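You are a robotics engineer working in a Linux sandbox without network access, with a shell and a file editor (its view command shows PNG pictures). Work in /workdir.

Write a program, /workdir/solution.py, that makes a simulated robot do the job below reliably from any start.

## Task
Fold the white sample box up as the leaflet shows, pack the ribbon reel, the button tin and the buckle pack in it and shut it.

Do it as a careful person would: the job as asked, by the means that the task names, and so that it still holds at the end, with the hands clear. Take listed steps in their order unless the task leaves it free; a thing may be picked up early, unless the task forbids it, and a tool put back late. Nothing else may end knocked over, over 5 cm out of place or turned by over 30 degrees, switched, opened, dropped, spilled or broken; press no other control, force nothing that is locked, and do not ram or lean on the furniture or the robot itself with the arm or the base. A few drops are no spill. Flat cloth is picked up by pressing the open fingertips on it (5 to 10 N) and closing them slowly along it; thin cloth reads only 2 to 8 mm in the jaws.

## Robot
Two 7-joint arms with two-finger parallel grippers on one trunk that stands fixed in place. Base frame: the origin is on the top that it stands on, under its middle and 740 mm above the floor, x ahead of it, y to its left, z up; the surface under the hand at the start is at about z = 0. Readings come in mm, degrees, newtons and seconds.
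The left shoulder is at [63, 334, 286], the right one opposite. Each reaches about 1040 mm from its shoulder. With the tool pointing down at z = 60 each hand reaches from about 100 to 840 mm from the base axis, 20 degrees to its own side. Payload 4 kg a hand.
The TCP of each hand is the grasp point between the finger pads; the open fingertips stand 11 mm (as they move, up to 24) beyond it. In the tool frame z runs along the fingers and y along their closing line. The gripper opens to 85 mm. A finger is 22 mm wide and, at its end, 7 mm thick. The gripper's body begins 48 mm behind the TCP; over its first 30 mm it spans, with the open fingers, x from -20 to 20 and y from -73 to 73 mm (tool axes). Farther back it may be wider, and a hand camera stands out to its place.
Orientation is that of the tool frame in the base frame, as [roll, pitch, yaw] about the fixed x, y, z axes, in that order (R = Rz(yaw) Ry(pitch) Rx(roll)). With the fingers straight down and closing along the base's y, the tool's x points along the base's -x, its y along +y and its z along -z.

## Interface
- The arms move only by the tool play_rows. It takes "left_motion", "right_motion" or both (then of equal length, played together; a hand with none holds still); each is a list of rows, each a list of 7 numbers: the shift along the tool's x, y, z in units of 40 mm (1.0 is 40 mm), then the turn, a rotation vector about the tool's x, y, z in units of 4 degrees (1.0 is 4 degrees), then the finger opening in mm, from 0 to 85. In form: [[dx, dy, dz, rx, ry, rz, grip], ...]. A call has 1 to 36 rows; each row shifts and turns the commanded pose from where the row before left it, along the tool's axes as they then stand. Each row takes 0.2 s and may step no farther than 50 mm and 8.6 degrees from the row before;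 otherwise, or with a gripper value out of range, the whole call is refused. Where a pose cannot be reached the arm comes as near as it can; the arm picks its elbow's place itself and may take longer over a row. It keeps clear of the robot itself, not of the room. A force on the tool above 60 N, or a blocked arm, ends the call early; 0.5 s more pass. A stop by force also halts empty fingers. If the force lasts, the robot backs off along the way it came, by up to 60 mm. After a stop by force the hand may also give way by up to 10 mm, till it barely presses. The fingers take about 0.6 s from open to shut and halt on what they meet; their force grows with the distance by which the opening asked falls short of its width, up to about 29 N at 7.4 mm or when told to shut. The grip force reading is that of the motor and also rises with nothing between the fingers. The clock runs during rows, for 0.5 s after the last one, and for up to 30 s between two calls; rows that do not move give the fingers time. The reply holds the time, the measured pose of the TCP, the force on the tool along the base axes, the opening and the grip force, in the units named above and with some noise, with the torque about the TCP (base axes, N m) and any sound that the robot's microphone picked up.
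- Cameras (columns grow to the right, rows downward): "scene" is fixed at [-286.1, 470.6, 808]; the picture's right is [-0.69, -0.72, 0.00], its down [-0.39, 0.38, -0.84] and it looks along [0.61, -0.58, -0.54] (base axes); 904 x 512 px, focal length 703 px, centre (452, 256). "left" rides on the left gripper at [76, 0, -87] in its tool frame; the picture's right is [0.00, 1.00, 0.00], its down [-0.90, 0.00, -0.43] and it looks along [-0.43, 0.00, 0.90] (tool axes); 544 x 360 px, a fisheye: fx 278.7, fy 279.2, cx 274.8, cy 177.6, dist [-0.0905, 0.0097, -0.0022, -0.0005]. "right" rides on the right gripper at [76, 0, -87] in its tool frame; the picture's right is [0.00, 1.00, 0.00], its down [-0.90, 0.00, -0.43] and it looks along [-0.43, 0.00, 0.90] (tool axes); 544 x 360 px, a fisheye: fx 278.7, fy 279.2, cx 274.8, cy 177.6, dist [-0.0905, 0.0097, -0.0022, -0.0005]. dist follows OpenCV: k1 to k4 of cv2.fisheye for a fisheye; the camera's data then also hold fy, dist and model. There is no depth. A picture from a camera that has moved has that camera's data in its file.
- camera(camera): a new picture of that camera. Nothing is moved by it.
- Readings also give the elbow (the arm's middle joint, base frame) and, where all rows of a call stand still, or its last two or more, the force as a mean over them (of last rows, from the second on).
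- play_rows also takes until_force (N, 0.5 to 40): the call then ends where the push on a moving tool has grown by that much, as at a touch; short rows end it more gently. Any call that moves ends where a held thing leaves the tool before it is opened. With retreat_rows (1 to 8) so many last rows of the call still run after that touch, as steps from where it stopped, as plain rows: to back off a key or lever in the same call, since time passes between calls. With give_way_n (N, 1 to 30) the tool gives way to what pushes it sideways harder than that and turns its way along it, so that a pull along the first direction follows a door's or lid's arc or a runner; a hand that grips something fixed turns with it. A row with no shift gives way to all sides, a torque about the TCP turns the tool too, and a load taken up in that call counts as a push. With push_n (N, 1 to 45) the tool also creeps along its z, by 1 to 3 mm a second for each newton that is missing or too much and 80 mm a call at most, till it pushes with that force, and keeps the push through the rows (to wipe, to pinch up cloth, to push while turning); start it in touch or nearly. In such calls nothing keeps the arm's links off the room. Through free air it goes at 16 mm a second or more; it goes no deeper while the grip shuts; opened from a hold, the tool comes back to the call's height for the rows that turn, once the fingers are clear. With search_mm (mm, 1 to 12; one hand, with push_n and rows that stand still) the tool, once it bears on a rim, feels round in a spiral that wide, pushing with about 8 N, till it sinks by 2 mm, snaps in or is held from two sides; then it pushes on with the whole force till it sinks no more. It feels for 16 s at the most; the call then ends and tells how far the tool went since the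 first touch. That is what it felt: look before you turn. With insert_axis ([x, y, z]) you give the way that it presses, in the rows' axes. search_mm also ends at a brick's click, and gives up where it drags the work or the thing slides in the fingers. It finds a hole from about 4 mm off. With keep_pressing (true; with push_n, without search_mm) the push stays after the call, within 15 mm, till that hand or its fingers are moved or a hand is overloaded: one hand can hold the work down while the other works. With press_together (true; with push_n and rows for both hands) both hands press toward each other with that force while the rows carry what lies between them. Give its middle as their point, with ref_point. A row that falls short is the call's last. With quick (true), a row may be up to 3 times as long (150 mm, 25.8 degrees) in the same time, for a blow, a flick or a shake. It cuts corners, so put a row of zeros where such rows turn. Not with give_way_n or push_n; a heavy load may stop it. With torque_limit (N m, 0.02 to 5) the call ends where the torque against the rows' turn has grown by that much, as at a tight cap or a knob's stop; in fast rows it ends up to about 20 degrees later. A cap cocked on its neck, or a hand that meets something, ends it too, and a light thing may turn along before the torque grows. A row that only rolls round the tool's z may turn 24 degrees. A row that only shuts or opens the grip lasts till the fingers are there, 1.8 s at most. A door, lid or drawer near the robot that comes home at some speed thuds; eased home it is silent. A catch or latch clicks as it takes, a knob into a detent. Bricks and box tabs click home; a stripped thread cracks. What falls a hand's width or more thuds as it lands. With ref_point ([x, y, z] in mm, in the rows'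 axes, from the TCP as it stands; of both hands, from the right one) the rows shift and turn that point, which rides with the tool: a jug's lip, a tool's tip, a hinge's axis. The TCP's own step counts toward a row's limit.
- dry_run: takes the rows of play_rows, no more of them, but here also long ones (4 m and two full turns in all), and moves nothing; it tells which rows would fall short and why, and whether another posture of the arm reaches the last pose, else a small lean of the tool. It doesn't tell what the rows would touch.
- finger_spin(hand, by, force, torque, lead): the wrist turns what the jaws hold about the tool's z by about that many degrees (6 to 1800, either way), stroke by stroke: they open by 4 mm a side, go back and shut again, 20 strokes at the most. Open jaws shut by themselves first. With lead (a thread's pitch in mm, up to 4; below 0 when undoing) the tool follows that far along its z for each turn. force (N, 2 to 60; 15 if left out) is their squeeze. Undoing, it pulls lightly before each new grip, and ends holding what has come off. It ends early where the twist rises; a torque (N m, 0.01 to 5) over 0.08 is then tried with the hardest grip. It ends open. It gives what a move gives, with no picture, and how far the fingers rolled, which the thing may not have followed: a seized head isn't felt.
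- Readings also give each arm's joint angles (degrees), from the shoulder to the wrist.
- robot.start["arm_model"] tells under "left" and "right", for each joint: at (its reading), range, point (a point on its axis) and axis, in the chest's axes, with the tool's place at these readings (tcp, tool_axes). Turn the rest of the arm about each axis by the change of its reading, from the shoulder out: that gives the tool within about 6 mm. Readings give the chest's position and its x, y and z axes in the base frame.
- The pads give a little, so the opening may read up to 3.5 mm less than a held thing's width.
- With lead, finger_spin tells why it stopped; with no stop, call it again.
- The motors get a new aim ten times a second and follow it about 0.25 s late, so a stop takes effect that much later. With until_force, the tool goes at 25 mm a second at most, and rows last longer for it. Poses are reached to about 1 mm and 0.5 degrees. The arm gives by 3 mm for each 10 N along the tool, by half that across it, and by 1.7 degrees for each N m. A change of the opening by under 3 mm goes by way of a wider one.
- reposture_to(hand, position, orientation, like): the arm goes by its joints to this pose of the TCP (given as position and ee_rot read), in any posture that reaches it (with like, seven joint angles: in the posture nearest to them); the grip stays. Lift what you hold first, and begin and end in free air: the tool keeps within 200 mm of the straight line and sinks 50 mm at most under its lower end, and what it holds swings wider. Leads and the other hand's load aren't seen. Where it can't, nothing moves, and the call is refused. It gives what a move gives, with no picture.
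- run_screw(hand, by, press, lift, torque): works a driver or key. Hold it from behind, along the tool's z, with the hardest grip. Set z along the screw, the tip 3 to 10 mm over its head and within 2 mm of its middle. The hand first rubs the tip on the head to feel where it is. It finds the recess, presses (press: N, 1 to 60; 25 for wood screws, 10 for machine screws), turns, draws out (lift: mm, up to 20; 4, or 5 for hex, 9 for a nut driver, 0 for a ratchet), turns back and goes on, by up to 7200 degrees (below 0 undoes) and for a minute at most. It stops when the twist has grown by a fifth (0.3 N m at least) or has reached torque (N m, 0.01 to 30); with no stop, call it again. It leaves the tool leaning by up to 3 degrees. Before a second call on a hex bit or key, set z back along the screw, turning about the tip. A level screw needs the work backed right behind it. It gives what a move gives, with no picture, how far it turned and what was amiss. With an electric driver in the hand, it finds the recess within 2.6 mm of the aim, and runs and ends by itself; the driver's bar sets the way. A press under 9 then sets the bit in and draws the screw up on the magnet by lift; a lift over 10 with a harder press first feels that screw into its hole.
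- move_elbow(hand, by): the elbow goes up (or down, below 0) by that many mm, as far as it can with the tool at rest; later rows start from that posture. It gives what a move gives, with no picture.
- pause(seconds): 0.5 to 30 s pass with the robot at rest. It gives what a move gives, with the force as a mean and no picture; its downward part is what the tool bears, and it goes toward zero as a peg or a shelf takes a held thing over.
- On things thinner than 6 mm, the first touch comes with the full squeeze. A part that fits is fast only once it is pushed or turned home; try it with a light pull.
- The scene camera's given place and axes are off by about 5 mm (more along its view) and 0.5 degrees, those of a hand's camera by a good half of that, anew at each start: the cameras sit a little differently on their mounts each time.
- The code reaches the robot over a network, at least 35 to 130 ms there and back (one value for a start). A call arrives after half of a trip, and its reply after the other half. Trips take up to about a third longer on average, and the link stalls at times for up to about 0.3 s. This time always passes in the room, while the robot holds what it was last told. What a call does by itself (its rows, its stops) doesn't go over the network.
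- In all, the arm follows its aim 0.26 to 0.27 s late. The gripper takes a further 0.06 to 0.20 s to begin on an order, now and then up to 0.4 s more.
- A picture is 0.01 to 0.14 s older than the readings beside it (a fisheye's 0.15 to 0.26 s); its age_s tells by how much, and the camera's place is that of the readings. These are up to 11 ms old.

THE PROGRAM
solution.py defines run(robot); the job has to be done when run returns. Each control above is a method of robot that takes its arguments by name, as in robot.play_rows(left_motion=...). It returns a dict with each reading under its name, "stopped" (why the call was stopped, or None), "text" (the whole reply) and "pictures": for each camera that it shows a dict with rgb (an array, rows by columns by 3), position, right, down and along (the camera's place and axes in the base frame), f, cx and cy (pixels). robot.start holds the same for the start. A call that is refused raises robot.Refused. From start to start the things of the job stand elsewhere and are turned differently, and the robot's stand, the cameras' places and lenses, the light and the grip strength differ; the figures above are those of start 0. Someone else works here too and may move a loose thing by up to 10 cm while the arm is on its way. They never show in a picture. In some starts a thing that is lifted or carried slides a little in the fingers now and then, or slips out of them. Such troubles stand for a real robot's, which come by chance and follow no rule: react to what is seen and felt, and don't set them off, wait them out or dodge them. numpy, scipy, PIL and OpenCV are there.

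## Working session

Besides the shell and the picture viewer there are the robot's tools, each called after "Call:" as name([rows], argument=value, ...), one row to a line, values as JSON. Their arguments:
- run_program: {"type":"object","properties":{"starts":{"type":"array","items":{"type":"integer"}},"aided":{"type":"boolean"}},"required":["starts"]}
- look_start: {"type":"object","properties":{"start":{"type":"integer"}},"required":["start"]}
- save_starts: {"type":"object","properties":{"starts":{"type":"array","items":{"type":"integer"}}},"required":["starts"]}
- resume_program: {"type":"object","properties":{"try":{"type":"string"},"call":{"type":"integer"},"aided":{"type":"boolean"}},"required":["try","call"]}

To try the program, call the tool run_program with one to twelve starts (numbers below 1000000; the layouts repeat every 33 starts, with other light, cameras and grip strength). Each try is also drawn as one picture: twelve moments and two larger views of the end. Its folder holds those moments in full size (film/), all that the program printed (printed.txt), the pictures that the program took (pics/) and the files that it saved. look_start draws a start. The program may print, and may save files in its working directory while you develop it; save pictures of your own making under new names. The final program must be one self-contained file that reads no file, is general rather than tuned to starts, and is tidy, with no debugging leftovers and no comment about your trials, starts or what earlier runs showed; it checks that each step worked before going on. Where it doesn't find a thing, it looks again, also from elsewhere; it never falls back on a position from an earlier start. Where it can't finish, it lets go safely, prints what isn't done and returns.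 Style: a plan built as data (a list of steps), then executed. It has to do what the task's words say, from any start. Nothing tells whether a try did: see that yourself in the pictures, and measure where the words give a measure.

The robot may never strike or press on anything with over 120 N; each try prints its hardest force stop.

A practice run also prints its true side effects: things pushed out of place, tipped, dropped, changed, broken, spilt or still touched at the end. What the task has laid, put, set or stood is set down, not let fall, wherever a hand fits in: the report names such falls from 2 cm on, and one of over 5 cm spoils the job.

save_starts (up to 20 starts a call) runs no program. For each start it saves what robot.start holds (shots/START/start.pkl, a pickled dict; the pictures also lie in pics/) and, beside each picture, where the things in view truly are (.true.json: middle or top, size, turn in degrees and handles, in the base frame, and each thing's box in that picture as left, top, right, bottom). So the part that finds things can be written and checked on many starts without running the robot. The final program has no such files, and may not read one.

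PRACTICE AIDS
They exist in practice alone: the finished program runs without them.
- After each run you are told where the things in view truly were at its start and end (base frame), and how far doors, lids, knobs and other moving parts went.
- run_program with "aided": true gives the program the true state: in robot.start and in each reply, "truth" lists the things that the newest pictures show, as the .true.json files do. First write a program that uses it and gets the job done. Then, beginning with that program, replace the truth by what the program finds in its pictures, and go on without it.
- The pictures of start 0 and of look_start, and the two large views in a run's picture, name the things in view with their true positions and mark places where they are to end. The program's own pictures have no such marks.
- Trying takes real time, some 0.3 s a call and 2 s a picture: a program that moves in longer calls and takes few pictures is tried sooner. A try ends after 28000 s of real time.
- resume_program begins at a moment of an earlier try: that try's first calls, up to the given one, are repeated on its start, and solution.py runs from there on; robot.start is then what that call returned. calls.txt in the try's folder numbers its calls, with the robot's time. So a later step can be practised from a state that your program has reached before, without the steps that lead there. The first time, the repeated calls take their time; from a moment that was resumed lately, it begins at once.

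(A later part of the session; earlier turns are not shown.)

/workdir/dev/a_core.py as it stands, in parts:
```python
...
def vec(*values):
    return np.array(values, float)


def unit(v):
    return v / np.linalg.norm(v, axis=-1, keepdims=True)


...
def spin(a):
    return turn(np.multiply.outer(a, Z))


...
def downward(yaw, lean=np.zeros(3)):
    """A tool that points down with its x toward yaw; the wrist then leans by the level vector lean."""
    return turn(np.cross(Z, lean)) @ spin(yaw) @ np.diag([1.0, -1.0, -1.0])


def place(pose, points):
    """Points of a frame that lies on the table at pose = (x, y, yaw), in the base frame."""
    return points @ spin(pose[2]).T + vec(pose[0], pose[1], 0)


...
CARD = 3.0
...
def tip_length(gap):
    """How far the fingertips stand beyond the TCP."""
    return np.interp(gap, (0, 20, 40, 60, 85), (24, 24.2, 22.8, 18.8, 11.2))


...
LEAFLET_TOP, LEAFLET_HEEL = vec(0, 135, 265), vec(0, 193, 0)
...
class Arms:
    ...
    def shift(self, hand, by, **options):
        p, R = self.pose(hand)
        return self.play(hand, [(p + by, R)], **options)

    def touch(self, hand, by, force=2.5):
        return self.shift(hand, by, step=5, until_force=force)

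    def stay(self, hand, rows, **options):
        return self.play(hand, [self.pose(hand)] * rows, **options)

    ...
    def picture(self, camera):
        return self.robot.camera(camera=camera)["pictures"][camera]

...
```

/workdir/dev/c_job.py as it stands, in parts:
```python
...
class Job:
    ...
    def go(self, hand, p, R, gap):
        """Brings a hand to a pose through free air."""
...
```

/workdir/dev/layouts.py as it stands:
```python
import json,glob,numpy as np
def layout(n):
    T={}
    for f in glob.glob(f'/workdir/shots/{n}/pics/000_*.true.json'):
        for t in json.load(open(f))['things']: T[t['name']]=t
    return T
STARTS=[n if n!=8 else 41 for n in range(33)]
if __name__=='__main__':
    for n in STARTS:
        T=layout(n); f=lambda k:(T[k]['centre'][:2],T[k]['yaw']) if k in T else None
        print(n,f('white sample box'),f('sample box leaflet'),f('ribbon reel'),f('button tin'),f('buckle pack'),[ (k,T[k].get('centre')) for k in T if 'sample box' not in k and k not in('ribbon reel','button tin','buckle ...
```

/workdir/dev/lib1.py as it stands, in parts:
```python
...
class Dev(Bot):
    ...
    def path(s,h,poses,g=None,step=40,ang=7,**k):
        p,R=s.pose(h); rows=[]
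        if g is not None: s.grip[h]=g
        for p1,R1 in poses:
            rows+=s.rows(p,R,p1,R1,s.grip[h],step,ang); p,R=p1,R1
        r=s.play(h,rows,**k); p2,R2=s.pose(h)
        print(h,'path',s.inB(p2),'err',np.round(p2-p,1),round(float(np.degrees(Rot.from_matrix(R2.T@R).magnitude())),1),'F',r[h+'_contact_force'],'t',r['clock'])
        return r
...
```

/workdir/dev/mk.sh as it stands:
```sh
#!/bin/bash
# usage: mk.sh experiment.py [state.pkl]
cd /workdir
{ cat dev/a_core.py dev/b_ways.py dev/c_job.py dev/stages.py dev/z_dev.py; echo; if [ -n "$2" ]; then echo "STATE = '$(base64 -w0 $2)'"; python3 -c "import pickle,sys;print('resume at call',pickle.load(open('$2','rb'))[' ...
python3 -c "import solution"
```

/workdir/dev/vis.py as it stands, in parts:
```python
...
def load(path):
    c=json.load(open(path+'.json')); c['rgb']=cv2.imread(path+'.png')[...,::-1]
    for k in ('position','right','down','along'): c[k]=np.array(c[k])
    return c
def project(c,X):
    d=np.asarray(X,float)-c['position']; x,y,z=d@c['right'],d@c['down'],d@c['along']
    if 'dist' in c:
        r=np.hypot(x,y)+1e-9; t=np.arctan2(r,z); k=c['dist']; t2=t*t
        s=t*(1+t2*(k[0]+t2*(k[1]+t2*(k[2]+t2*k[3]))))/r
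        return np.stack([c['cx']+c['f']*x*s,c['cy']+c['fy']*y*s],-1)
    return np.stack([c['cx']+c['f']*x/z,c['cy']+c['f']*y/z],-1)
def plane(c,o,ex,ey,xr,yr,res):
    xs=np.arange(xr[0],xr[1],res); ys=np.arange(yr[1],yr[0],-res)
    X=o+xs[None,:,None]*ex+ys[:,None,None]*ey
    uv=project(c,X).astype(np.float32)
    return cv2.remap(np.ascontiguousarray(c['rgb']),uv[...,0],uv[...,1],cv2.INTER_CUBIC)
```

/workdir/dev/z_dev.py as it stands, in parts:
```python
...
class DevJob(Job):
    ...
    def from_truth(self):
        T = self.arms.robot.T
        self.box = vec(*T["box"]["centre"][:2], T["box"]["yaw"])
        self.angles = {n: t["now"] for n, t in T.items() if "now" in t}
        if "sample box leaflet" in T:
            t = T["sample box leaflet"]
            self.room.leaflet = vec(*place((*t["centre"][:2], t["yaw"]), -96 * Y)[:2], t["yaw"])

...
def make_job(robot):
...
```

```bash
cd /workdir; ls tmp; cat tmp/feas.py; cat tmp/maps.py; cat dev/vis.py; cd dev; python3 layouts.py | cut -c1-260
```

```text
feas.py
maps.png
maps.py
import sys,time; sys.path.insert(0,'/workdir/dev')
from layouts import *
for f in ('a_core','b_ways','stages'): exec(open(f'/workdir/dev/{f}.py').read())
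t=time.time(); S=stages(); print(time.time()-t,[(n,len(w),len(h)) for n,w,h in S])
for n in map(int,sys.argv[1:]):
    T=layout(n); b=T['white sample box']; pose=vec(*b['centre'][:2],b['yaw'])
    room=Room(); t=T.get('sample box leaflet')
    if t: room.leaflet = vec(*place((*t["centre"][:2], t["yaw"]), -96 * Y)[:2], t["yaw"])
    t0=time.time()
    print(n,pose,[f"{pair_up(w,h,pose,room)[0]:.1f}" for _,w,h in S],f"{time.time()-t0:.1f}s")
import sys; sys.path.insert(0,'/workdir/dev')
import numpy as np, cv2
from vis import *; from layouts import *
exec(open('/workdir/dev/a_core.py').read())
tiles=[]
xr,yr,res=(-500,1100),(-1100,1100),5.5
for n in map(int,sys.argv[1:]):
    out=None
    for cam in ('left','right','scene'):
        c=load(f'/workdir/shots/{n}/pics/000_{cam}')
        xs=np.arange(xr[0],xr[1],res); ys=np.arange(yr[1],yr[0],-res)
        P=np.stack(list(np.meshgrid(xs,ys))+[np.zeros((len(ys),len(xs)))],-1)
        uv=project(c,P).astype(np.float32); d=P-c['position']; ang=np.degrees(np.arccos(unit(d)@c['along']))
        h,w=c['rgb'].shape[:2]
        ok=(uv[...,0]>0)&(uv[...,0]<w-1)&(uv[...,1]>0)&(uv[...,1]<h-1)&(ang<60)
        im=cv2.remap(np.ascontiguousarray(c['rgb']),uv[...,0],uv[...,1],cv2.INTER_LINEAR)
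        if out is None: out=np.zeros_like(im)
        if cam!='scene': ok&=uv[...,1]<230
        out[ok]=im[ok]
    out=np.ascontiguousarray(out[...,::-1])
    px=lambda p:(int((p[0]-xr[0])/res),int((yr[1]-p[1])/res))
    for p in ((0,0),(60,330),(60,-330)): cv2.circle(out,px(p),9,(0,0,255),1)
    T=layout(n); b=T['white sample box']; pose=(*b['centre'][:2],b['yaw'])
    for name,pan in PANELS.items():
        o=place(pose,np.c_[pan[3],np.zeros(len(pan[3]))]); cv2.polylines(out,[np.array([px(p) for p in o])],True,(255,0,0),1)
    cv2.putText(out,str(n),(5,20),0,0.7,(0,255,255),2)
    tiles.append(out)
k=5
while len(tiles)%k: tiles.append(tiles[0]*0)
cv2.imwrite('/workdir/tmp/maps.png',np.vstack([np.hstack(tiles[i:i+k]) for i in range(0,len(tiles),k)]))
import numpy as np, cv2, json
def load(path):
    c=json.load(open(path+'.json')); c['rgb']=cv2.imread(path+'.png')[...,::-1]
    for k in ('position','right','down','along'): c[k]=np.array(c[k])
    return c
def project(c,X):
    d=np.asarray(X,float)-c['position']; x,y,z=d@c['right'],d@c['down'],d@c['along']
    if 'dist' in c:
        r=np.hypot(x,y)+1e-9; t=np.arctan2(r,z); k=c['dist']; t2=t*t
        s=t*(1+t2*(k[0]+t2*(k[1]+t2*(k[2]+t2*k[3]))))/r
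        return np.stack([c['cx']+c['f']*x*s,c['cy']+c['fy']*y*s],-1)
    return np.stack([c['cx']+c['f']*x/z,c['cy']+c['f']*y/z],-1)
def plane(c,o,ex,ey,xr,yr,res):
    xs=np.arange(xr[0],xr[1],res); ys=np.arange(yr[1],yr[0],-res)
    X=o+xs[None,:,None]*ex+ys[:,None,None]*ey
    uv=project(c,X).astype(np.float32)
    return cv2.remap(np.ascontiguousarray(c['rgb']),uv[...,0],uv[...,1],cv2.INTER_CUBIC)
0 ([462.0, -267.0], 12.0) ([281.0, -534.0], 152.0) ([793.0, -621.0], 44.0) ([735.0, -559.0], 44.0) ([667.0, -488.0], 44.0) []
1 ([501.0, -284.0], 76.0) ([270.0, -575.0], 139.0) ([707.0, -631.0], -23.0) ([740.0, -553.0], -23.0) ([779.0, -462.0], -23.0) [('teal t-shirt', [549.0, -871.0, 36.0]), ('sample basket', [552.0, -862.0, 30.0])]
2 ([184.0, 99.0], -10.0) None ([252.0, -173.0], 81.0) ([168.0, -160.0], 81.0) ([72.0, -145.0], 81.0) []
3 ([295.0, 423.0], 140.0) ([533.0, 176.0], -138.0) ([529.0, 639.0], -120.0) ([602.0, 596.0], -120.0) ([686.0, 546.0], -120.0) []
4 ([331.0, 439.0], 144.0) ([545.0, 176.0], -145.0) ([553.0, 717.0], -131.0) ([618.0, 661.0], -131.0) ([692.0, 597.0], -131.0) [('trimmings board', [625.0, 655.0, 5.0])]
5 ([321.0, 434.0], 105.0) ([553.0, 112.0], -121.0) ([478.0, 697.0], -135.0) ([538.0, 637.0], -135.0) ([607.0, 568.0], -135.0) [('trimmings board', [545.0, 630.0, 5.0])]
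6 ([327.0, 454.0], 103.0) ([531.0, 201.0], -137.0) ([534.0, 698.0], -124.0) ([604.0, 650.0], -124.0) ([685.0, 595.0], -124.0) [('checked neckerchief', [228.0, -255.0, 21.0])]
7 ([299.0, 420.0], 130.0) ([549.0, 117.0], -123.0) ([701.0, 564.0], 29.0) ([659.0, 639.0], 29.0) ([612.0, 724.0], 29.0) []
41 ([313.0, 459.0], 122.0) ([487.0, 147.0], -140.0) ([497.0, 667.0], -140.0) ([551.0, 602.0], -140.0) ([615.0, 527.0], -140.0) [('trimmings board', [558.0, 594.0, 5.0])]
9 ([162.0, -147.0], -165.0) ([522.0, -162.0], -110.0) ([256.0, 179.0], 105.0) ([174.0, 157.0], 105.0) ([79.0, 131.0], 105.0) [('teal t-shirt', [527.0, 304.0, 36.0]), ('sample basket', [520.0, 300.0, 30.0]), ('trimmings board', [164.0, 154.0, 5.0])]
10 ([124.0, 124.0], 118.0) ([380.0, -97.0], -147.0) ([327.0, 296.0], 23.0) ([294.0, 375.0], 23.0) ([255.0, 465.0], 23.0) [('trimmings board', [290.0, 384.0, 5.0]), ('teal t-shirt', [659.0, 195.0, 36.0])]
11 ([168.0, 135.0], 9.0) None ([266.0, -120.0], 114.0) ([188.0, -155.0], 114.0) ([99.0, -195.0], 114.0) [('trimmings board', [179.0, -159.0, 5.0])]
12 ([374.0, 369.0], 115.0) ([607.0, 181.0], -121.0) ([599.0, 705.0], -127.0) ([667.0, 654.0], -127.0) ([746.0, 596.0], -127.0) []
13 ([216.0, 144.0], 11.0) None ([237.0, -158.0], 86.0) ([152.0, -152.0], 86.0) ([55.0, -145.0], 86.0) [('trimmings board', [142.0, -151.0, 5.0])]
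14 ([40.0, -162.0], 5.0) None ([202.0, -506.0], 158.0) ([170.0, -585.0], 158.0) ([133.0, -676.0], 158.0) [('trimmings board', [166.0, -594.0, 5.0]), ('teal t-shirt', [-278.0, -654.0, 36.0])]
15 ([342.0, 368.0], 135.0) ([543.0, 127.0], -119.0) ([604.0, 579.0], 21.0) ([574.0, 658.0], 21.0) ([539.0, 750.0], 21.0) [('trimmings board', [570.0, 668.0, 5.0])]
16 ([106.0, 166.0], -10.0) None ([234.0, -118.0], 99.0) ([150.0, -132.0], 99.0) ([53.0, -147.0], 99.0) [('trimmings board', [140.0, -133.0, 5.0])]
17 ([267.0, -305.0], 11.0) None ([283.0, -792.0], 32.0) ([238.0, -720.0], 32.0) ([186.0, -637.0], 32.0) [('teal t-shirt', [-128.0, -804.0, 36.0]), ('sample basket', [-120.0, -800.0, 30.0]), ('trimmings board', [232.0, -712.0, 5.0])]
18 ([198.0, -115.0], -179.0) ([472.0, -141.0], -97.0) ([88.0, 169.0], -100.0) ([172.0, 155.0], -100.0) ([268.0, 138.0], -100.0) [('teal t-shirt', [528.0, 304.0, 36.0]), ('sample basket', [520.0, 300.0, 30.0])]
19 ([265.0, 145.0], -5.0) None ([53.0, -144.0], -110.0) ([133.0, -173.0], -110.0) ([225.0, -206.0], -110.0) []
20 ([322.0, 443.0], 119.0) ([547.0, 159.0], -120.0) ([510.0, 713.0], -150.0) ([552.0, 639.0], -150.0) ([600.0, 554.0], -150.0) [('trimmings board', [557.0, 631.0, 5.0]), ('checked neckerchief', [228.0, -255.0, 21.0])]
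21 ([439.0, -273.0], 64.0) ([265.0, -572.0], 117.0) ([764.0, -409.0], 139.0) ([709.0, -474.0], 139.0) ([645.0, -548.0], 139.0) [('teal t-shirt', [549.0, -871.0, 36.0]), ('sample basket', [552.0, -863.0, 30.0]), ('trimmings board', [703.0, -481.0, 5.0])]
22 ([120.0, 161.0], 176.0) ([502.0, 124.0], -110.0) ([213.0, 630.0], -165.0) ([235.0, 547.0], -165.0) ([261.0, 453.0], -165.0) [('teal t-shirt', [528.0, 604.0, 36.0]), ('sample basket', [520.0, 600.0, 30.0]), ('trimmings board', [238.0, 538.0, 5.0])]
23 ([242.0, 109.0], 16.0) None ([250.0, -190.0], 87.0) ([165.0, -185.0], 87.0) ([67.0, -179.0], 87.0) [('trimmings board', [155.0, -184.0, 5.0])]
24 ([313.0, 445.0], 142.0) ([580.0, 182.0], -131.0) ([729.0, 587.0], 49.0) ([665.0, 643.0], 49.0) ([591.0, 707.0], 49.0) [('trimmings board', [658.0, 649.0, 5.0]), ('checked neckerchief', [228.0, -255.0, 21.0])]
25 ([504.0, -284.0], 29.0) ([249.0, -569.0], 148.0) ([742.0, -441.0], 125.0) ([673.0, -490.0], 125.0) ([593.0, -547.0], 125.0) []
26 ([288.0, 441.0], 121.0) ([529.0, 180.0], -131.0) ([628.0, 611.0], 48.0) ([566.0, 668.0], 48.0) ([493.0, 735.0], 48.0) [('trimmings board', [558.0, 675.0, 5.0]), ('checked neckerchief', [228.0, -255.0, 21.0])]
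27 ([447.0, -323.0], 69.0) ([263.0, -600.0], 137.0) ([914.0, -548.0], 54.0) ([846.0, -498.0], 54.0) ([767.0, -440.0], 54.0) []
28 ([499.0, -244.0], 6.0) ([278.0, -593.0], 136.0) ([788.0, -525.0], 122.0) ([716.0, -570.0], 122.0) ([633.0, -622.0], 122.0) []
29 ([521.0, -331.0], 11.0) ([279.0, -523.0], 118.0) ([684.0, -570.0], -46.0) ([745.0, -510.0], -46.0) ([815.0, -442.0], -46.0) []
30 ([214.0, 146.0], 10.0) None ([234.0, -208.0], 88.0) ([149.0, -204.0], 88.0) ([51.0, -200.0], 88.0) []
31 ([111.0, 131.0], 128.0) ([339.0, -110.0], -130.0) ([461.0, 431.0], 110.0) ([381.0, 402.0], 110.0) ([289.0, 368.0], 110.0) [('trimmings board', [372.0, 398.0, 5.0]), ('teal t-shirt', [659.0, 195.0, 36.0]), ('sample basket', [651.0, 198.0, 30.0])]
32 ([577.0, -276.0], 34.0) ([311.0, -511.0], 153.0) ([806.0, -451.0], 130.0) ([741.0, -506.0], 130.0) ([666.0, -569.0], 130.0) [('teal t-shirt', [549.0, -871.0, 36.0]), ('sample basket', [552.0, -862.0, 30.0])]
```

View /workdir/start0/pics/000_scene.png

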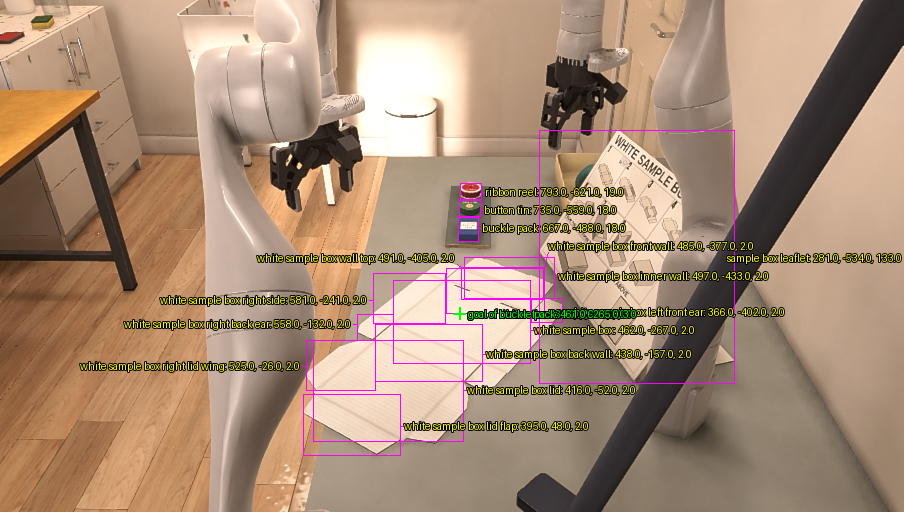

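```bash
cd /workdir; python3 tmp/maps.py 0 1 3 5 2 16 9 10 22 14 17 31 12 27 19; python3 tmp/feas.py 0 1 2 3 4 5 6 7 41 9 10 11 12 13 14 15 16 17 18 19 20 21 22 23 24 25 26 27 28 29 30 31 32
```

```text
1.1517491340637207 [('right side', 6, 1084), ('left side', 6, 946), ('left front ear', 8, 1194), ('right front ear', 8, 1175), ('right back ear', 8, 1156), ('left back ear', 8, 1137), ('front', 2, 578), ('flap', 6, 1099), ('right wing', 6, 992), ('left wing', 6, 915), ('back', 12, 670), ('shut', 6, 290)]
0 [ 462. -267.   12.] ['4.2', '4.6', '3.6', '3.6', '4.8', '3.6', '4.2', '4.3', '4.2', '4.3', '4.8', '4.6'] 1.7s
1 [ 501. -284.   76.] ['4.2', '4.2', '3.6', '4.0', '3.6', '4.2', '5.1', '4.3', '4.2', 'inf', '6.3', 'inf'] 0.8s
2 [184.  99. -10.] ['4.8', '6.4', 'inf', '4.8', '7.4', 'inf', 'inf', 'inf', '4.2', 'inf', '5.7', '8.1'] 1.1s
3 [295. 423. 140.] ['4.6', '4.8', '4.2', '3.6', 'inf', '5.7', '3.9', '4.8', 'inf', '5.6', 'inf', 'inf'] 0.2s
4 [331. 439. 144.] ['4.2', '4.8', '4.2', '4.0', 'inf', 'inf', '4.0', '4.8', 'inf', '8.8', 'inf', 'inf'] 0.4s
5 [321. 434. 105.] ['4.2', '5.1', '5.5', '4.2', 'inf', 'inf', '4.8', 'inf', 'inf', 'inf', 'inf', 'inf'] 0.2s
6 [327. 454. 103.] ['4.2', 'inf', '5.6', '4.2', 'inf', 'inf', '4.8', 'inf', 'inf', 'inf', 'inf', 'inf'] 0.1s
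7 [299. 420. 130.] ['4.2', '5.1', '4.8', '3.9', 'inf', '4.7', '3.9', '7.2', 'inf', '5.4', 'inf', 'inf'] 0.3s
41 [313. 459. 122.] ['4.3', '8.2', '5.2', '4.2', 'inf', 'inf', '4.4', 'inf', 'inf', '9.2', 'inf', 'inf'] 0.1s
9 [ 162. -147. -165.] ['4.3', '4.8', '5.1', 'inf', 'inf', '6.8', 'inf', '7.7', 'inf', 'inf', '5.6', '10.1'] 0.7s
10 [124. 124. 118.] ['inf', '6.0', '4.0', 'inf', '5.8', 'inf', '6.8', 'inf', 'inf', 'inf', '8.2', 'inf'] 0.3s
11 [168. 135.   9.] ['4.4', '7.2', 'inf', '3.9', 'inf', 'inf', '7.1', 'inf', 'inf', 'inf', 'inf', 'inf'] 0.6s
12 [374. 369. 115.] ['4.2', '4.2', '6.0', '3.6', 'inf', '3.6', '3.9', '7.3', 'inf', '4.3', '8.2', 'inf'] 0.5s
13 [216. 144.  11.] ['4.2', '5.6', 'inf', '3.9', 'inf', 'inf', '4.8', 'inf', 'inf', 'inf', 'inf', 'inf'] 0.8s
14 [  40. -162.    5.] ['4.8', 'inf', 'inf', 'inf', 'inf', 'inf', 'inf', 'inf', 'inf', 'inf', 'inf', 'inf'] 0.0s
15 [342. 368. 135.] ['4.3', '4.3', '5.9', '3.6', 'inf', '3.6', '3.9', '4.8', 'inf', '5.6', '6.1', 'inf'] 0.6s
16 [106. 166. -10.] ['5.3', '8.0', 'inf', '7.2', '8.9', 'inf', 'inf', 'inf', '13.0', 'inf', 'inf', 'inf'] 0.2s
17 [ 267. -305.   11.] ['4.2', 'inf', 'inf', '3.6', '4.2', 'inf', 'inf', '4.9', '4.3', '4.9', '5.1', '4.8'] 0.9s
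18 [ 198. -115. -179.] ['6.4', '7.5', '4.7', 'inf', 'inf', '11.0', 'inf', 'inf', 'inf', 'inf', 'inf', '8.7'] 0.6s
19 [265. 145.  -5.] ['4.2', '4.3', 'inf', '4.2', '3.6', 'inf', '3.9', '4.5', '4.2', 'inf', '3.6', '4.3'] 1.1s
20 [322. 443. 119.] ['4.3', '7.5', '5.2', '4.2', 'inf', 'inf', '4.8', 'inf', 'inf', '8.7', 'inf', 'inf'] 0.1s
21 [ 439. -273.   64.] ['4.3', '4.2', '3.6', '3.7', '3.6', 'inf', '3.9', '4.5', '4.6', 'inf', '4.8', '4.2'] 1.0s
22 [120. 161. 176.] ['7.1', '8.2', '11.8', 'inf', 'inf', '4.5', 'inf', 'inf', 'inf', '8.7', '12.8', 'inf'] 0.5s
23 [242. 109.  16.] ['4.2', '4.7', 'inf', '3.8', '7.0', 'inf', '3.9', 'inf', 'inf', 'inf', 'inf', 'inf'] 1.0s
24 [313. 445. 142.] ['4.2', '4.8', '4.2', '4.0', 'inf', 'inf', '3.9', '4.8', 'inf', '5.6', 'inf', 'inf'] 0.1s
25 [ 504. -284.   29.] ['4.2', '4.2', '3.6', '3.6', '6.3', '4.4', '3.9', '4.3', '4.3', '4.3', '4.8', 'inf'] 1.7s
26 [288. 441. 121.] ['4.3', '6.0', '5.2', '4.2', 'inf', '8.1', '4.8', 'inf', 'inf', 'inf', 'inf', 'inf'] 0.3s
27 [ 447. -323.   69.] ['4.3', '4.2', '3.6', '4.1', '3.6', 'inf', '3.9', '4.6', '4.2', 'inf', '6.8', 'inf'] 0.6s
28 [ 499. -244.    6.] ['4.2', '4.2', '3.6', '3.6', '4.8', '3.6', '3.9', '4.3', '4.2', '4.3', '5.1', '4.4'] 1.6s
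29 [ 521. -331.   11.] ['4.2', '4.6', '4.7', '3.6', '6.0', 'inf', '3.9', '4.3', '4.2', '4.3', '4.4', 'inf'] 1.1s
30 [214. 146.  10.] ['4.2', '5.5', 'inf', '3.9', 'inf', 'inf', '4.8', 'inf', 'inf', 'inf', 'inf', '8.1'] 0.8s
31 [111. 131. 128.] ['6.8', '6.2', '6.6', 'inf', 'inf', 'inf', '7.7', 'inf', 'inf', 'inf', 'inf', 'inf'] 0.4s
32 [ 577. -276.   34.] ['4.2', '4.2', '3.6', '4.4', '6.6', '8.4', '4.0', '4.3', '4.3', '4.4', '7.3', 'inf'] 1.1s/workdir/tmp/maps.py:13: RuntimeWarning: invalid value encountered in arccos
  uv=project(c,P).astype(np.float32); d=P-c['position']; ang=np.degrees(np.arccos(unit(d)@c['along']))
```

View /workdir/tmp/maps.png

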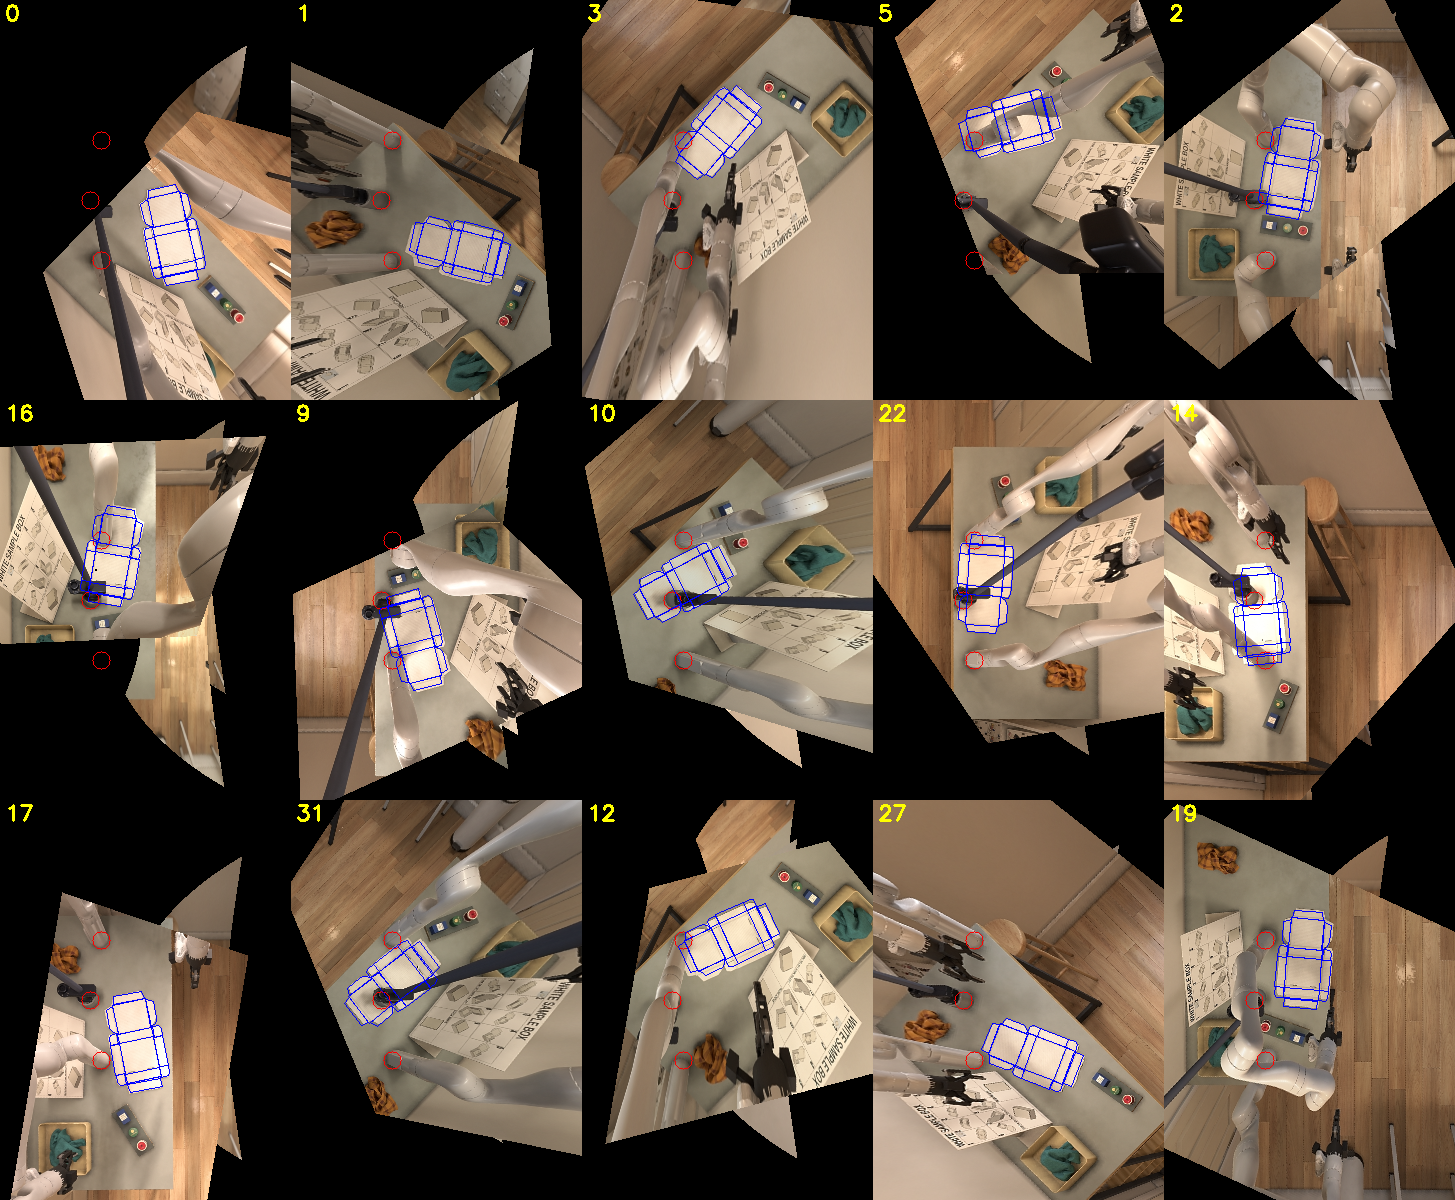

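```bash
cd /workdir; ls pics | head -30; ls runs | tail -5; cat > tmp/leaf.py <<'E'
import sys; sys.path.insert(0,'/workdir/dev')
import numpy as np, cv2
from vis import *; from layouts import *
exec(open('/workdir/dev/a_core.py').read())
best=[]
for n in STARTS:
    T=layout(n); t=T.get('sample box leaflet')
    if not t: continue
    pose=vec(*place((*t["centre"][:2], t["yaw"]), -96 * Y)[:2], t["yaw"])
    o=place(pose,vec(0,0,0)); ex=spin(pose[2])@X; ey=spin(pose[2])@unit(LEAFLET_TOP)
    for cam in ('scene','left','right'):
        c=load(f'/workdir/shots/{n}/pics/000_{cam}')
        P=np.array([o+a*ex+b*ey for a,b in ((-210,0),(210,0),(210,297),(-210,297))])
        if ((P-c['position'])@c['along']).min()<50: continue
        uv=project(c,P); h,w=c['rgb'].shape[:2]
        if (uv<0).any() or (uv[:,0]>w).any() or (uv[:,1]>h).any(): continue
        best.append((cv2.contourArea(uv.astype(np.float32)),n,cam,o,ex,ey))
best.sort(key=lambda b:-b[0])
ims=[]
for a,n,cam,o,ex,ey in best[:2]:
    print(a,n,cam)
    ims.append(plane(load(f'/workdir/shots/{n}/pics/000_{cam}'),o,ex,ey,(-220,220),(-5,305),0.5))
cv2.imwrite('/workdir/tmp/leaf.png',np.hstack(ims)[...,::-1])
E
python3 tmp/leaf.py
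```

```text
blank.png
grip.png
leaf1.png
leaf2.png
maps.png
pole.png
sheet0.png
sheet1.png
sheet2.png
sheet3.png
v.png
042_start33
043_start33
044_start33
045_start33
046_start33
73237.6366214125 18 right
53285.243412603275 22 right
```

View /workdir/tmp/leaf.png

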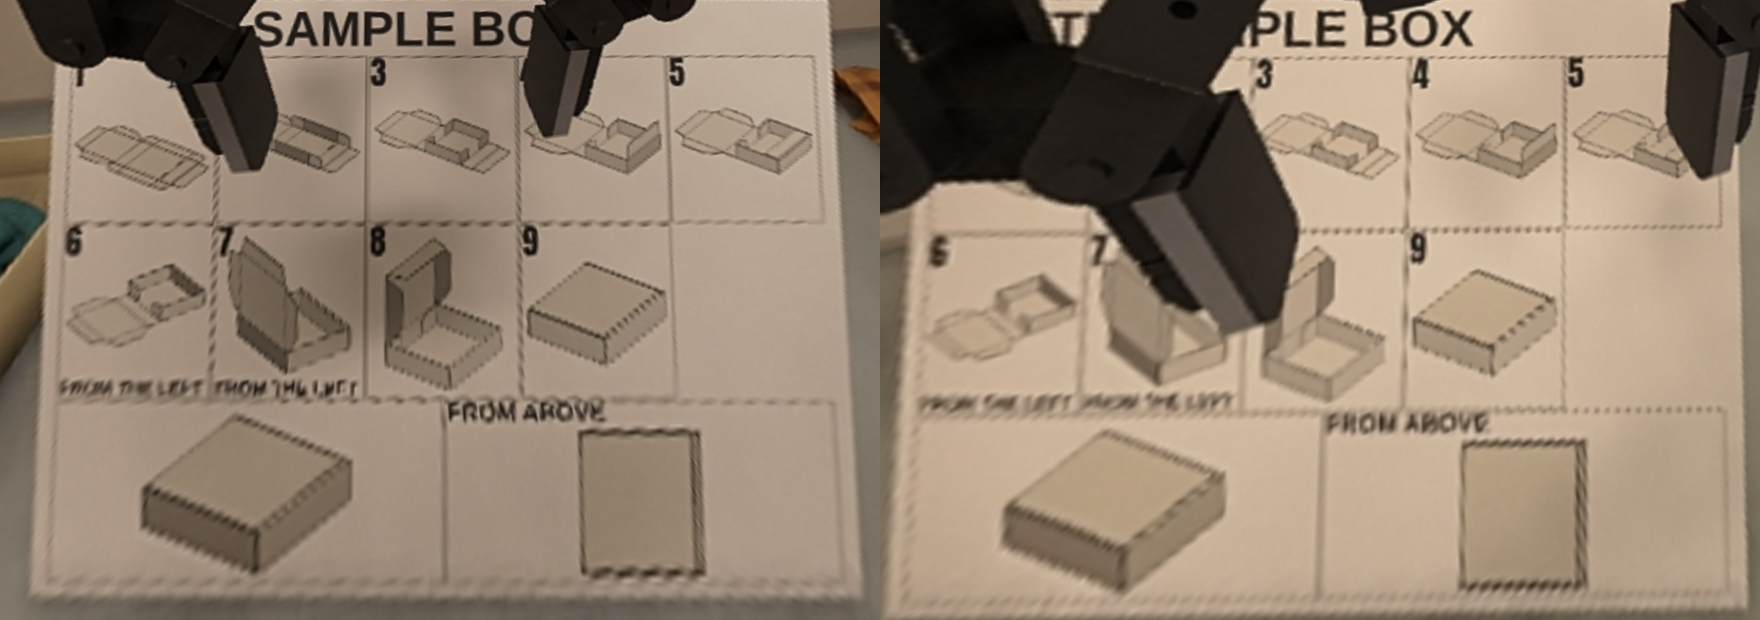

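```bash
cd /workdir; cat > dev/x7.py <<'E'
def run(robot):
    job = make_job(robot); job.from_truth(); arms = job.arms
    def pose():
        b = arms.robot.T["box"]; return vec(*b["centre"][:2], b["yaw"])
    hand = "right"
    for gap in (0.0, 85.0):
        job.from_truth()
        R = downward(180)
        p = place(job.box, vec(0, 0, CARD + tip_length(gap)))
        job.go(hand, p + 25 * Z, R, gap)
        arms.picture("scene")
        sign = 1
        for force, step in ((2, 10), (5, 10), (5, 30), (12, 10), (12, 30), (25, 10)):
            arms.touch(hand, -30 * Z, 2)
            a, h = pose(), arms.pose(hand)[0]
            arms.stay(hand, 3, push=-force * Z)
            arms.shift(hand, sign * vec(-40, 45, 0), step=step, push=-force * Z)
            print(gap, force, step, "box", pose() - a, "hand", arms.pose(hand)[0] - h, "F", arms.force(hand))
            arms.shift(hand, 20 * Z)
            sign = -sign
E
dev/mk.sh x7.py
```

```text
(no output)
```

Call:
run_program(starts=[0], aided=true)

```text
start 0: the program ran to its end; ended at 79 s after 53 calls; force stops 0; side effects: none; picture: runs/047_start0/film.png
truly, at the start (base frame, mm): white sample box middle [462.0, -267.0, 2.0], turned 12.0 degrees; ribbon reel middle [793.0, -621.0, 19.0], turned 44.0 degrees; white sample box inside top [461.0, -265.0, 3.0], turned 12.0 degrees; button tin middle [735.0, -559.0, 18.0], turned 44.0 degrees; buckle pack middle [667.0, -488.0, 18.0], turned 44.0 degrees; sample box leaflet middle [281.0, -534.0, 133.0], turned 152.0 degrees; white sample box right lid wing middle [525.0, -26.0, 2.0], turned to 0.0 degrees (shut 90.0, open 0.0); white sample box inner wall middle [497.0, -433.0, 2.0], turned to -0.0 degrees (shut 90.0, open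 0.0); white sample box right back ear middle [558.0, -132.0, 2.0], turned to 0.0 degrees (shut 90.0, open 0.0); white sample box left front ear middle [366.0, -402.0, 2.0], turned to -0.0 degrees (shut 90.0, open 0.0); white sample box wall top middle [491.0, -405.0, 2.0], turned to -0.0 degrees (shut 90.0, open 0.0); white sample box lid middle [416.0, -52.0, 2.0], turned to -0.0 degrees (shut 90.0, open 0.0); white sample box front wall middle [485.0, -377.0, 2.0], turned to -0.0 degrees (shut 90.0, open 0.0); white sample box back wall middle [438.0, -157.0, 2.0], turned to -0.0 degrees (shut 90.0, open 0.0); white sample box lid flap middle [395.0, 48.0, 2.0], turned to 0.0 degrees (shut 90.0, open 0.0); white sample box right side middle [581.0, -241.0, 2.0], turned to 0.0 degrees (shut 90.0, open 0.0)
truly, at the end (base frame, mm): white sample box middle [513.0, -293.0, 2.0], turned 9.0 degrees; ribbon reel middle [803.0, -630.0, 19.0], turned 44.0 degrees; white sample box inside top [513.0, -291.0, 3.0], turned 9.0 degrees; button tin middle [744.0, -569.0, 18.0], turned 44.0 degrees; buckle pack middle [676.0, -499.0, 18.0], turned 44.0 degrees; white sample box left side middle [392.0, -312.0, 2.0], turned to 0.6 degrees (shut 90.0, open 0.0); white sample box back wall middle [496.0, -182.0, 2.0], turned to 0.1 degrees (shut 90.0, open 0.0); white sample box front wall middle [531.0, -404.0, 2.0], turned to 0.5 degrees (shut 90.0, open 0.0); white sample box right side middle [634.0, -274.0, 2.0], turned to 0.4 degrees (shut 90.0, open 0.0); white sample box wall top middle [535.0, -432.0, 2.0], turned to 0.1 degrees (shut 90.0, open 0.0); white sample box left back ear middle [375.0, -201.0, 2.0], turned to 0.5 degrees (shut 90.0, open 0.0); white sample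 box left front ear middle [410.0, -423.0, 2.0], turned to 0.3 degrees (shut 90.0, open 0.0); white sample box right back ear middle [616.0, -163.0, 2.0], turned to 0.4 degrees (shut 90.0, open 0.0); white sample box inner wall middle [539.0, -460.0, 2.0], turned to 0.2 degrees (shut 90.0, open 0.0); white sample box right front ear middle [651.0, -385.0, 2.0], turned to 0.3 degrees (shut 90.0, open 0.0); white sample box lid middle [479.0, -76.0, 2.0], turned to -0.1 degrees (shut 90.0, open 0.0)
truly, parts that move: white sample box right lid wing turns from 90 (shut) to 0 (open) degrees: 0 at the start, 0 to 0 on the way, 0 at the end; white sample box inner wall turns from 90 (shut) to 0 (open) degrees: -0 at the start, -0 to 0.3 on the way, 0.2 at the end; white sample box right back ear turns from 90 (shut) to 0 (open) degrees: 0 at the start, 0 to 0.4 on the way, 0.4 at the end; white sample box left front ear turns from 90 (shut) to 0 (open) degrees: -0 at the start, -0 to 0.4 on the way, 0.3 at the end; white sample box wall top turns from 90 (shut) to 0 (open) degrees: -0 at the start, -0 to 0.4 on the way, 0.1 at the end; white sample box lid turns from 90 (shut) to 0 (open) degrees: -0 at the start, -0.2 to -0 on the way, -0.1 at the end; white sample box front wall turns from 90 (shut) to 0 (open) degrees: -0 at the start, -0 to 0.5 on the way, 0.5 at the end; white sample box back wall turns from 90 (shut) to 0 (open) degrees: -0 at the start, -0 to 0.2 on the way, 0.1 at the end
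0.0 2 10 box [-10.  11.  -1.] hand [-40.3  45.1  -0.1] F [1.8 0.3 3.5]
0.0 5 10 box [ 21. -21.   1.] hand [ 39.7 -44.8  -0.1] F [-2.   0.9  6.7]
0.0 5 30 box [-17.  17.  -1.] hand [-40.4  43.8  -0.1] F [ 1.2 -1.7  4.5]
0.0 12 10 box [ 33. -30.   1.] hand [ 40.  -41.4  -0.1] F [-3.2  3.2 11.1]
0.0 12 30 box [-24.  27.  -1.] hand [-36.2  43.5  -0.5] F [ 2.2 -3.  11.9]
0.0 25 10 box [ 34. -30.   1.] hand [ 38.8 -38.   -0.5] F [-8.9  7.6 24.8]
85.0 2 10 box [-15.  14.  -2.] hand [-39.   44.8   0. ] F [0.6 0.4 0.9]
85.0 5 10 box [ 17. -13.   1.] hand [ 39.6 -45.2  -0.3] F [-1.8  0.5  3.8]
85.0 5 30 box [-20.  19.  -1.] hand [-38.5  44.5   0. ] F [ 1.5 -1.4  4.4]
85.0 12 10 box [ 28. -24.   0.] hand [ 38.4 -41.4  -1. ] F [-5.7  3.6 11.7]
85.0 12 30 box [-27.  30.  -2.] hand [-35.5  43.7  -0.6] F [ 3.8 -3.4 11.4]
85.0 25 10 box [ 33. -26.   1.] hand [ 38.5 -38.7  -1.6] F [-8.2  5.1 26.2]
```

```bash
cd /workdir; cat > tmp/q.py <<'E'
import sys; sys.path.insert(0,'/workdir/dev')
from layouts import *
import pickle
np.set_printoptions(precision=0,suppress=True,linewidth=200)
for n in STARTS:
    T=layout(n); s=pickle.load(open(f'/workdir/shots/{n}/start.pkl','rb'))
    print(n,np.array(s['left_position']),np.array(s['left_ee_rot']),np.array(s['right_position']),np.array(s['right_ee_rot']),np.array(s['pictures']['scene']['position']),[(k[:8],T[k]['centre'][:2],T[k].get('yaw')) for k in T if k in('sample basket','checked neckerchief')])
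print([ (k,v) for k,v in layout(21).items() if 'sample box ' not in k or 'leaf' in k])
print(s['pictures']['left'].keys(), [k for k in s])
E
python3 tmp/q.py | cut -c1-2500
```

```text
0 [542. -44. 316.] [ 180.    0. -180.] [ 422. -499.  311.] [-180.    0. -180.] [-286.  471.  808.] []
1 [543.  -1. 289.] [ 180.    0. -180.] [ 413. -592.  274.] [-180.    0.  180.] [1374. -281.  635.] [('sample b', [552.0, -862.0], 135.0)]
2 [447. 108. 328.] [180.   0. 180.] [ 449. -306.  327.] [ 180.    0. -180.] [ 333. -181. 1057.] []
3 [394. 488. 288.] [180.   0. 180.] [375.  31. 262.] [-180.    0. -180.] [ 576. 1661. 1185.] []
4 [469. 581. 317.] [-180.    0.  180.] [375.  31. 240.] [-180.    0.  180.] [ 494. 1213.  692.] []
5 [409. 631. 332.] [ 180.    0. -180.] [375.  28. 326.] [180.   0. 180.] [-427.  127. 1112.] []
6 [394. 528. 343.] [-180.    0. -180.] [376.  11. 308.] [ 180.    0. -180.] [ 555. 1334. 1032.] [('checked ', [228.0, -255.0], None)]
7 [427. 459. 300.] [-180.    0.  180.] [374.  44. 233.] [-180.    0. -180.] [-489.   82. 1033.] []
41 [360. 532. 340.] [-180.    0. -180.] [369.  74. 320.] [ 180.    0. -180.] [ 575. 1660. 1226.] []
9 [425. 177. 324.] [-180.    0. -180.] [ 432. -156.  259.] [-180.    0.  180.] [-54. 464. 852.] [('sample b', [520.0, 300.0], -90.0)]
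10 [384. 568. 321.] [ 180.    0. -180.] [376.  21. 330.] [-180.    0.  180.] [-958.   28.  788.] []
11 [442. 126. 256.] [180.   0. 180.] [ 430. -164.  334.] [-180.    0. -180.] [280. 696. 829.] []
12 [382. 497. 337.] [ 180.    0. -180.] [376.  11. 305.] [-180.    0.  180.] [ 269. 1098.  762.] []
13 [439. 138. 339.] [-180.    0. -180.] [ 375. -267.  329.] [180.   0. 180.] [ 699. -358.  744.] []
14 [376. -19. 265.] [-180.    0. -180.] [  62. -677.  322.] [-180.    0. -180.] [ 1093. -1132.  1340.] []
15 [437. 624. 308.] [-180.    0.  180.] [376.  12. 294.] [-180.    0.  180.] [ 259. 1164.  690.] []
16 [486. 244. 250.] [180.   0. 180.] [ 431. -161.  298.] [-180.    0.  180.] [  52. -495.  849.] []
17 [542. -42. 286.] [180.   0. 180.] [  65. -802.  308.] [-180.    0. -180.] [ 467. -536. 1093.] [('sample b', [-120.0, -800.0], 90.0)]
18 [497. 220. 276.] [-180.    0.  180.] [ 443. -124.  282.] [-180.    0. -180.] [-58. 420. 899.] [('sample b', [520.0, 300.0], -90.0)]
19 [451.  91. 278.] [-180.    0. -180.] [ 469. -416.  241.] [180.   0. 180.] [ 608. 1049. 1515.] []
20 [375. 573. 322.] [180.   0. 180.] [376.   2. 248.] [180.   0. 180.] [ 234. 1378.  954.] [('checked ', [228.0, -255.0], None)]
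21 [543.  -1. 338.] [-180.    0. -180.] [ 433. -615.  302.] [180.   0. 180.] [ 966. -927.  672.] [('sample b', [552.0, -863.0], 135.0)]
22 [452. 602. 239.] [-180.    0. -180.] [374.  38. 308.] [-180.    0.  180.] [-868. -389. 1348.] [('sample b', [520.0, 600.0], -90.0)]
23 [376.  -0. 265.] [180.   0. 180.] [ 392. -427.  341.] [-180.    0.  180.] [ 634.  975. 1524.] []
24 [424. 622. 288.] [ 180.    0. -180.] [376.  -0. 248.] [-180.    0. -180.] [ 453. 1502. 1429.] [('checked ', [228.0, -255.0], None)]
25 [542. -31. 327.] [180.   0. 180.] [ 405. -469.  339.] [ 180.    0. -180.] [1101. -303.  766.] []
26 [495. 567. 237.] [ 180.    0. -180.] [376.  21. 283.] [-180.    0.  180.] [ 244. 1144.  757.] [('checked ', [228.0, -255.0], None)]
27 [543. -30. 308.] [-180.    0. -180.] [ 476. -518.  263.] [180.   0. 180.] [1935. -640. 1235.] []
28 [376. -20. 265.] [-180.    0.  180.] [ 428. -458.  339.] [-180.    0. -180.] [1129. -286.  863.] []
29 [375. -34. 273.] [-180.    0.  180.] [ 407. -437.  332.] [-180.    0. -180.] [1109. -823.  711.] []
30 [446. 110. 259.] [ 180.    0. -180.] [ 461. -288.  320.] [180.   0. 180.] [ 656. -242.  925.] []
31 [448. 576. 328.] [-180.    0.  180.] [371.  63. 290.] [ 180.    0. -180.] [-502. -104.  749.] [('sample b', [651.0, 198.0], -135.0)]
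32 [541. -48. 297.] [-180.    0. -180.] [ 423. -622.  263.] [-180.    0. -180.] [1095. -428.  827.] [('sample b', [552.0, -862.0], 135.0)]
[('white sample box', {'name': 'white sample box', 'centre': [439.0, -273.0, 2.0], 'size': [193.0, 173.0, 3.0], 'yaw': 64.0, 'tilt': 0, 'foot_top_z': [0.0, 3.0], 'box': [64, -23, 190, 131]}), ('ribbon reel', {'name': 'ribbon reel', 'centre': [764.0, -409.0, 19.0], 'size': [52.0, 52.0, 19.0], 'yaw': 139.0, 'tilt': 0, 'foot_top_z': [9.0, 28.0], 'box': [80, 208, 102, 235]}), ('button tin', {'name': 'button tin', 'centre': [709.0, -474.0, 18.0], 'size': [50.0, 50.0, 18.0], 'yaw': 139.0, 'tilt': 0, 'foot_top_z': [9.0, 27.0], 'box': [57, 187, 75, 210]}), ('buckle pack', {'name': 'buckle pack', 'centre': [645.0, -548.0, 18.0], 'size': [42.0, 75.0, 18.0], 'yaw': 139.0, 'tilt': 0, 'foot_top_z': [9.0, 27.0], 'box': [31, 154, 54, 190]}), ('sample box leaflet', {'name': 'sample box leaflet', 'centre': [265.0, -572.0, 133.0], 'size': [420.0, 193.0, 265.0], 'yaw': 117.0, 'tilt': 0, 'foot_top_z': [0.0, 265.0], 'box': [-1, -78, 133, 108]}), ('teal t-shirt', {'name': 'teal t-shirt', 'centre': [549.0, -871.0, 36.0], 'corners': [[585.0, -768.0, 15.0], [439.0, -841.0, 11.0], [556.0, -991.0, 7.0], [640.0, -889.0, 7.0]], 'top_z': 107.0, 'box': [-8, 126, 4, 174]}), ('sample basket', {'name': 'sample basket', 'centre': [552.0, -863.0, 30.0], 'size': [270.0, 250.0, 60.0], 'yaw': 135.0, 'tilt': 0, 'foot_top_z': [0.0, 60.0], 'box': [-7, 94, 22, 207]}), ('trimmings board', {'name': 'trimmings board', 'centre': [703.0, -481.0, 5.0], 'size': [100.0, 280.0, 9.0], 'yaw': 139.0, 'tilt': 0, 'foot_top_z': [0.0, 9.0], 'box': [33, 132, 116, 244]})]
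dict_keys(['position', 'right', 'down', 'along', 'f', 'cx', 'cy', 'fy', 'dist', 'model', 'age_s', 'rgb']) ['stopped', 'text', 'clock', 'left_position', 'left_ee_rot', 'left_contact_force', 'left_moment', 'left_finger_gap', 'left_grip_force', 'left_joint angles', 'left_elbow', 'right_position', 'right_ee_rot', 'right_contact_force', 'right_moment', 'right_finger_gap', 'right_grip_force', 'right_joint angles', 'right_elbow', 'chest position', 'chest axes', 'pictures', 'arm_model']
```

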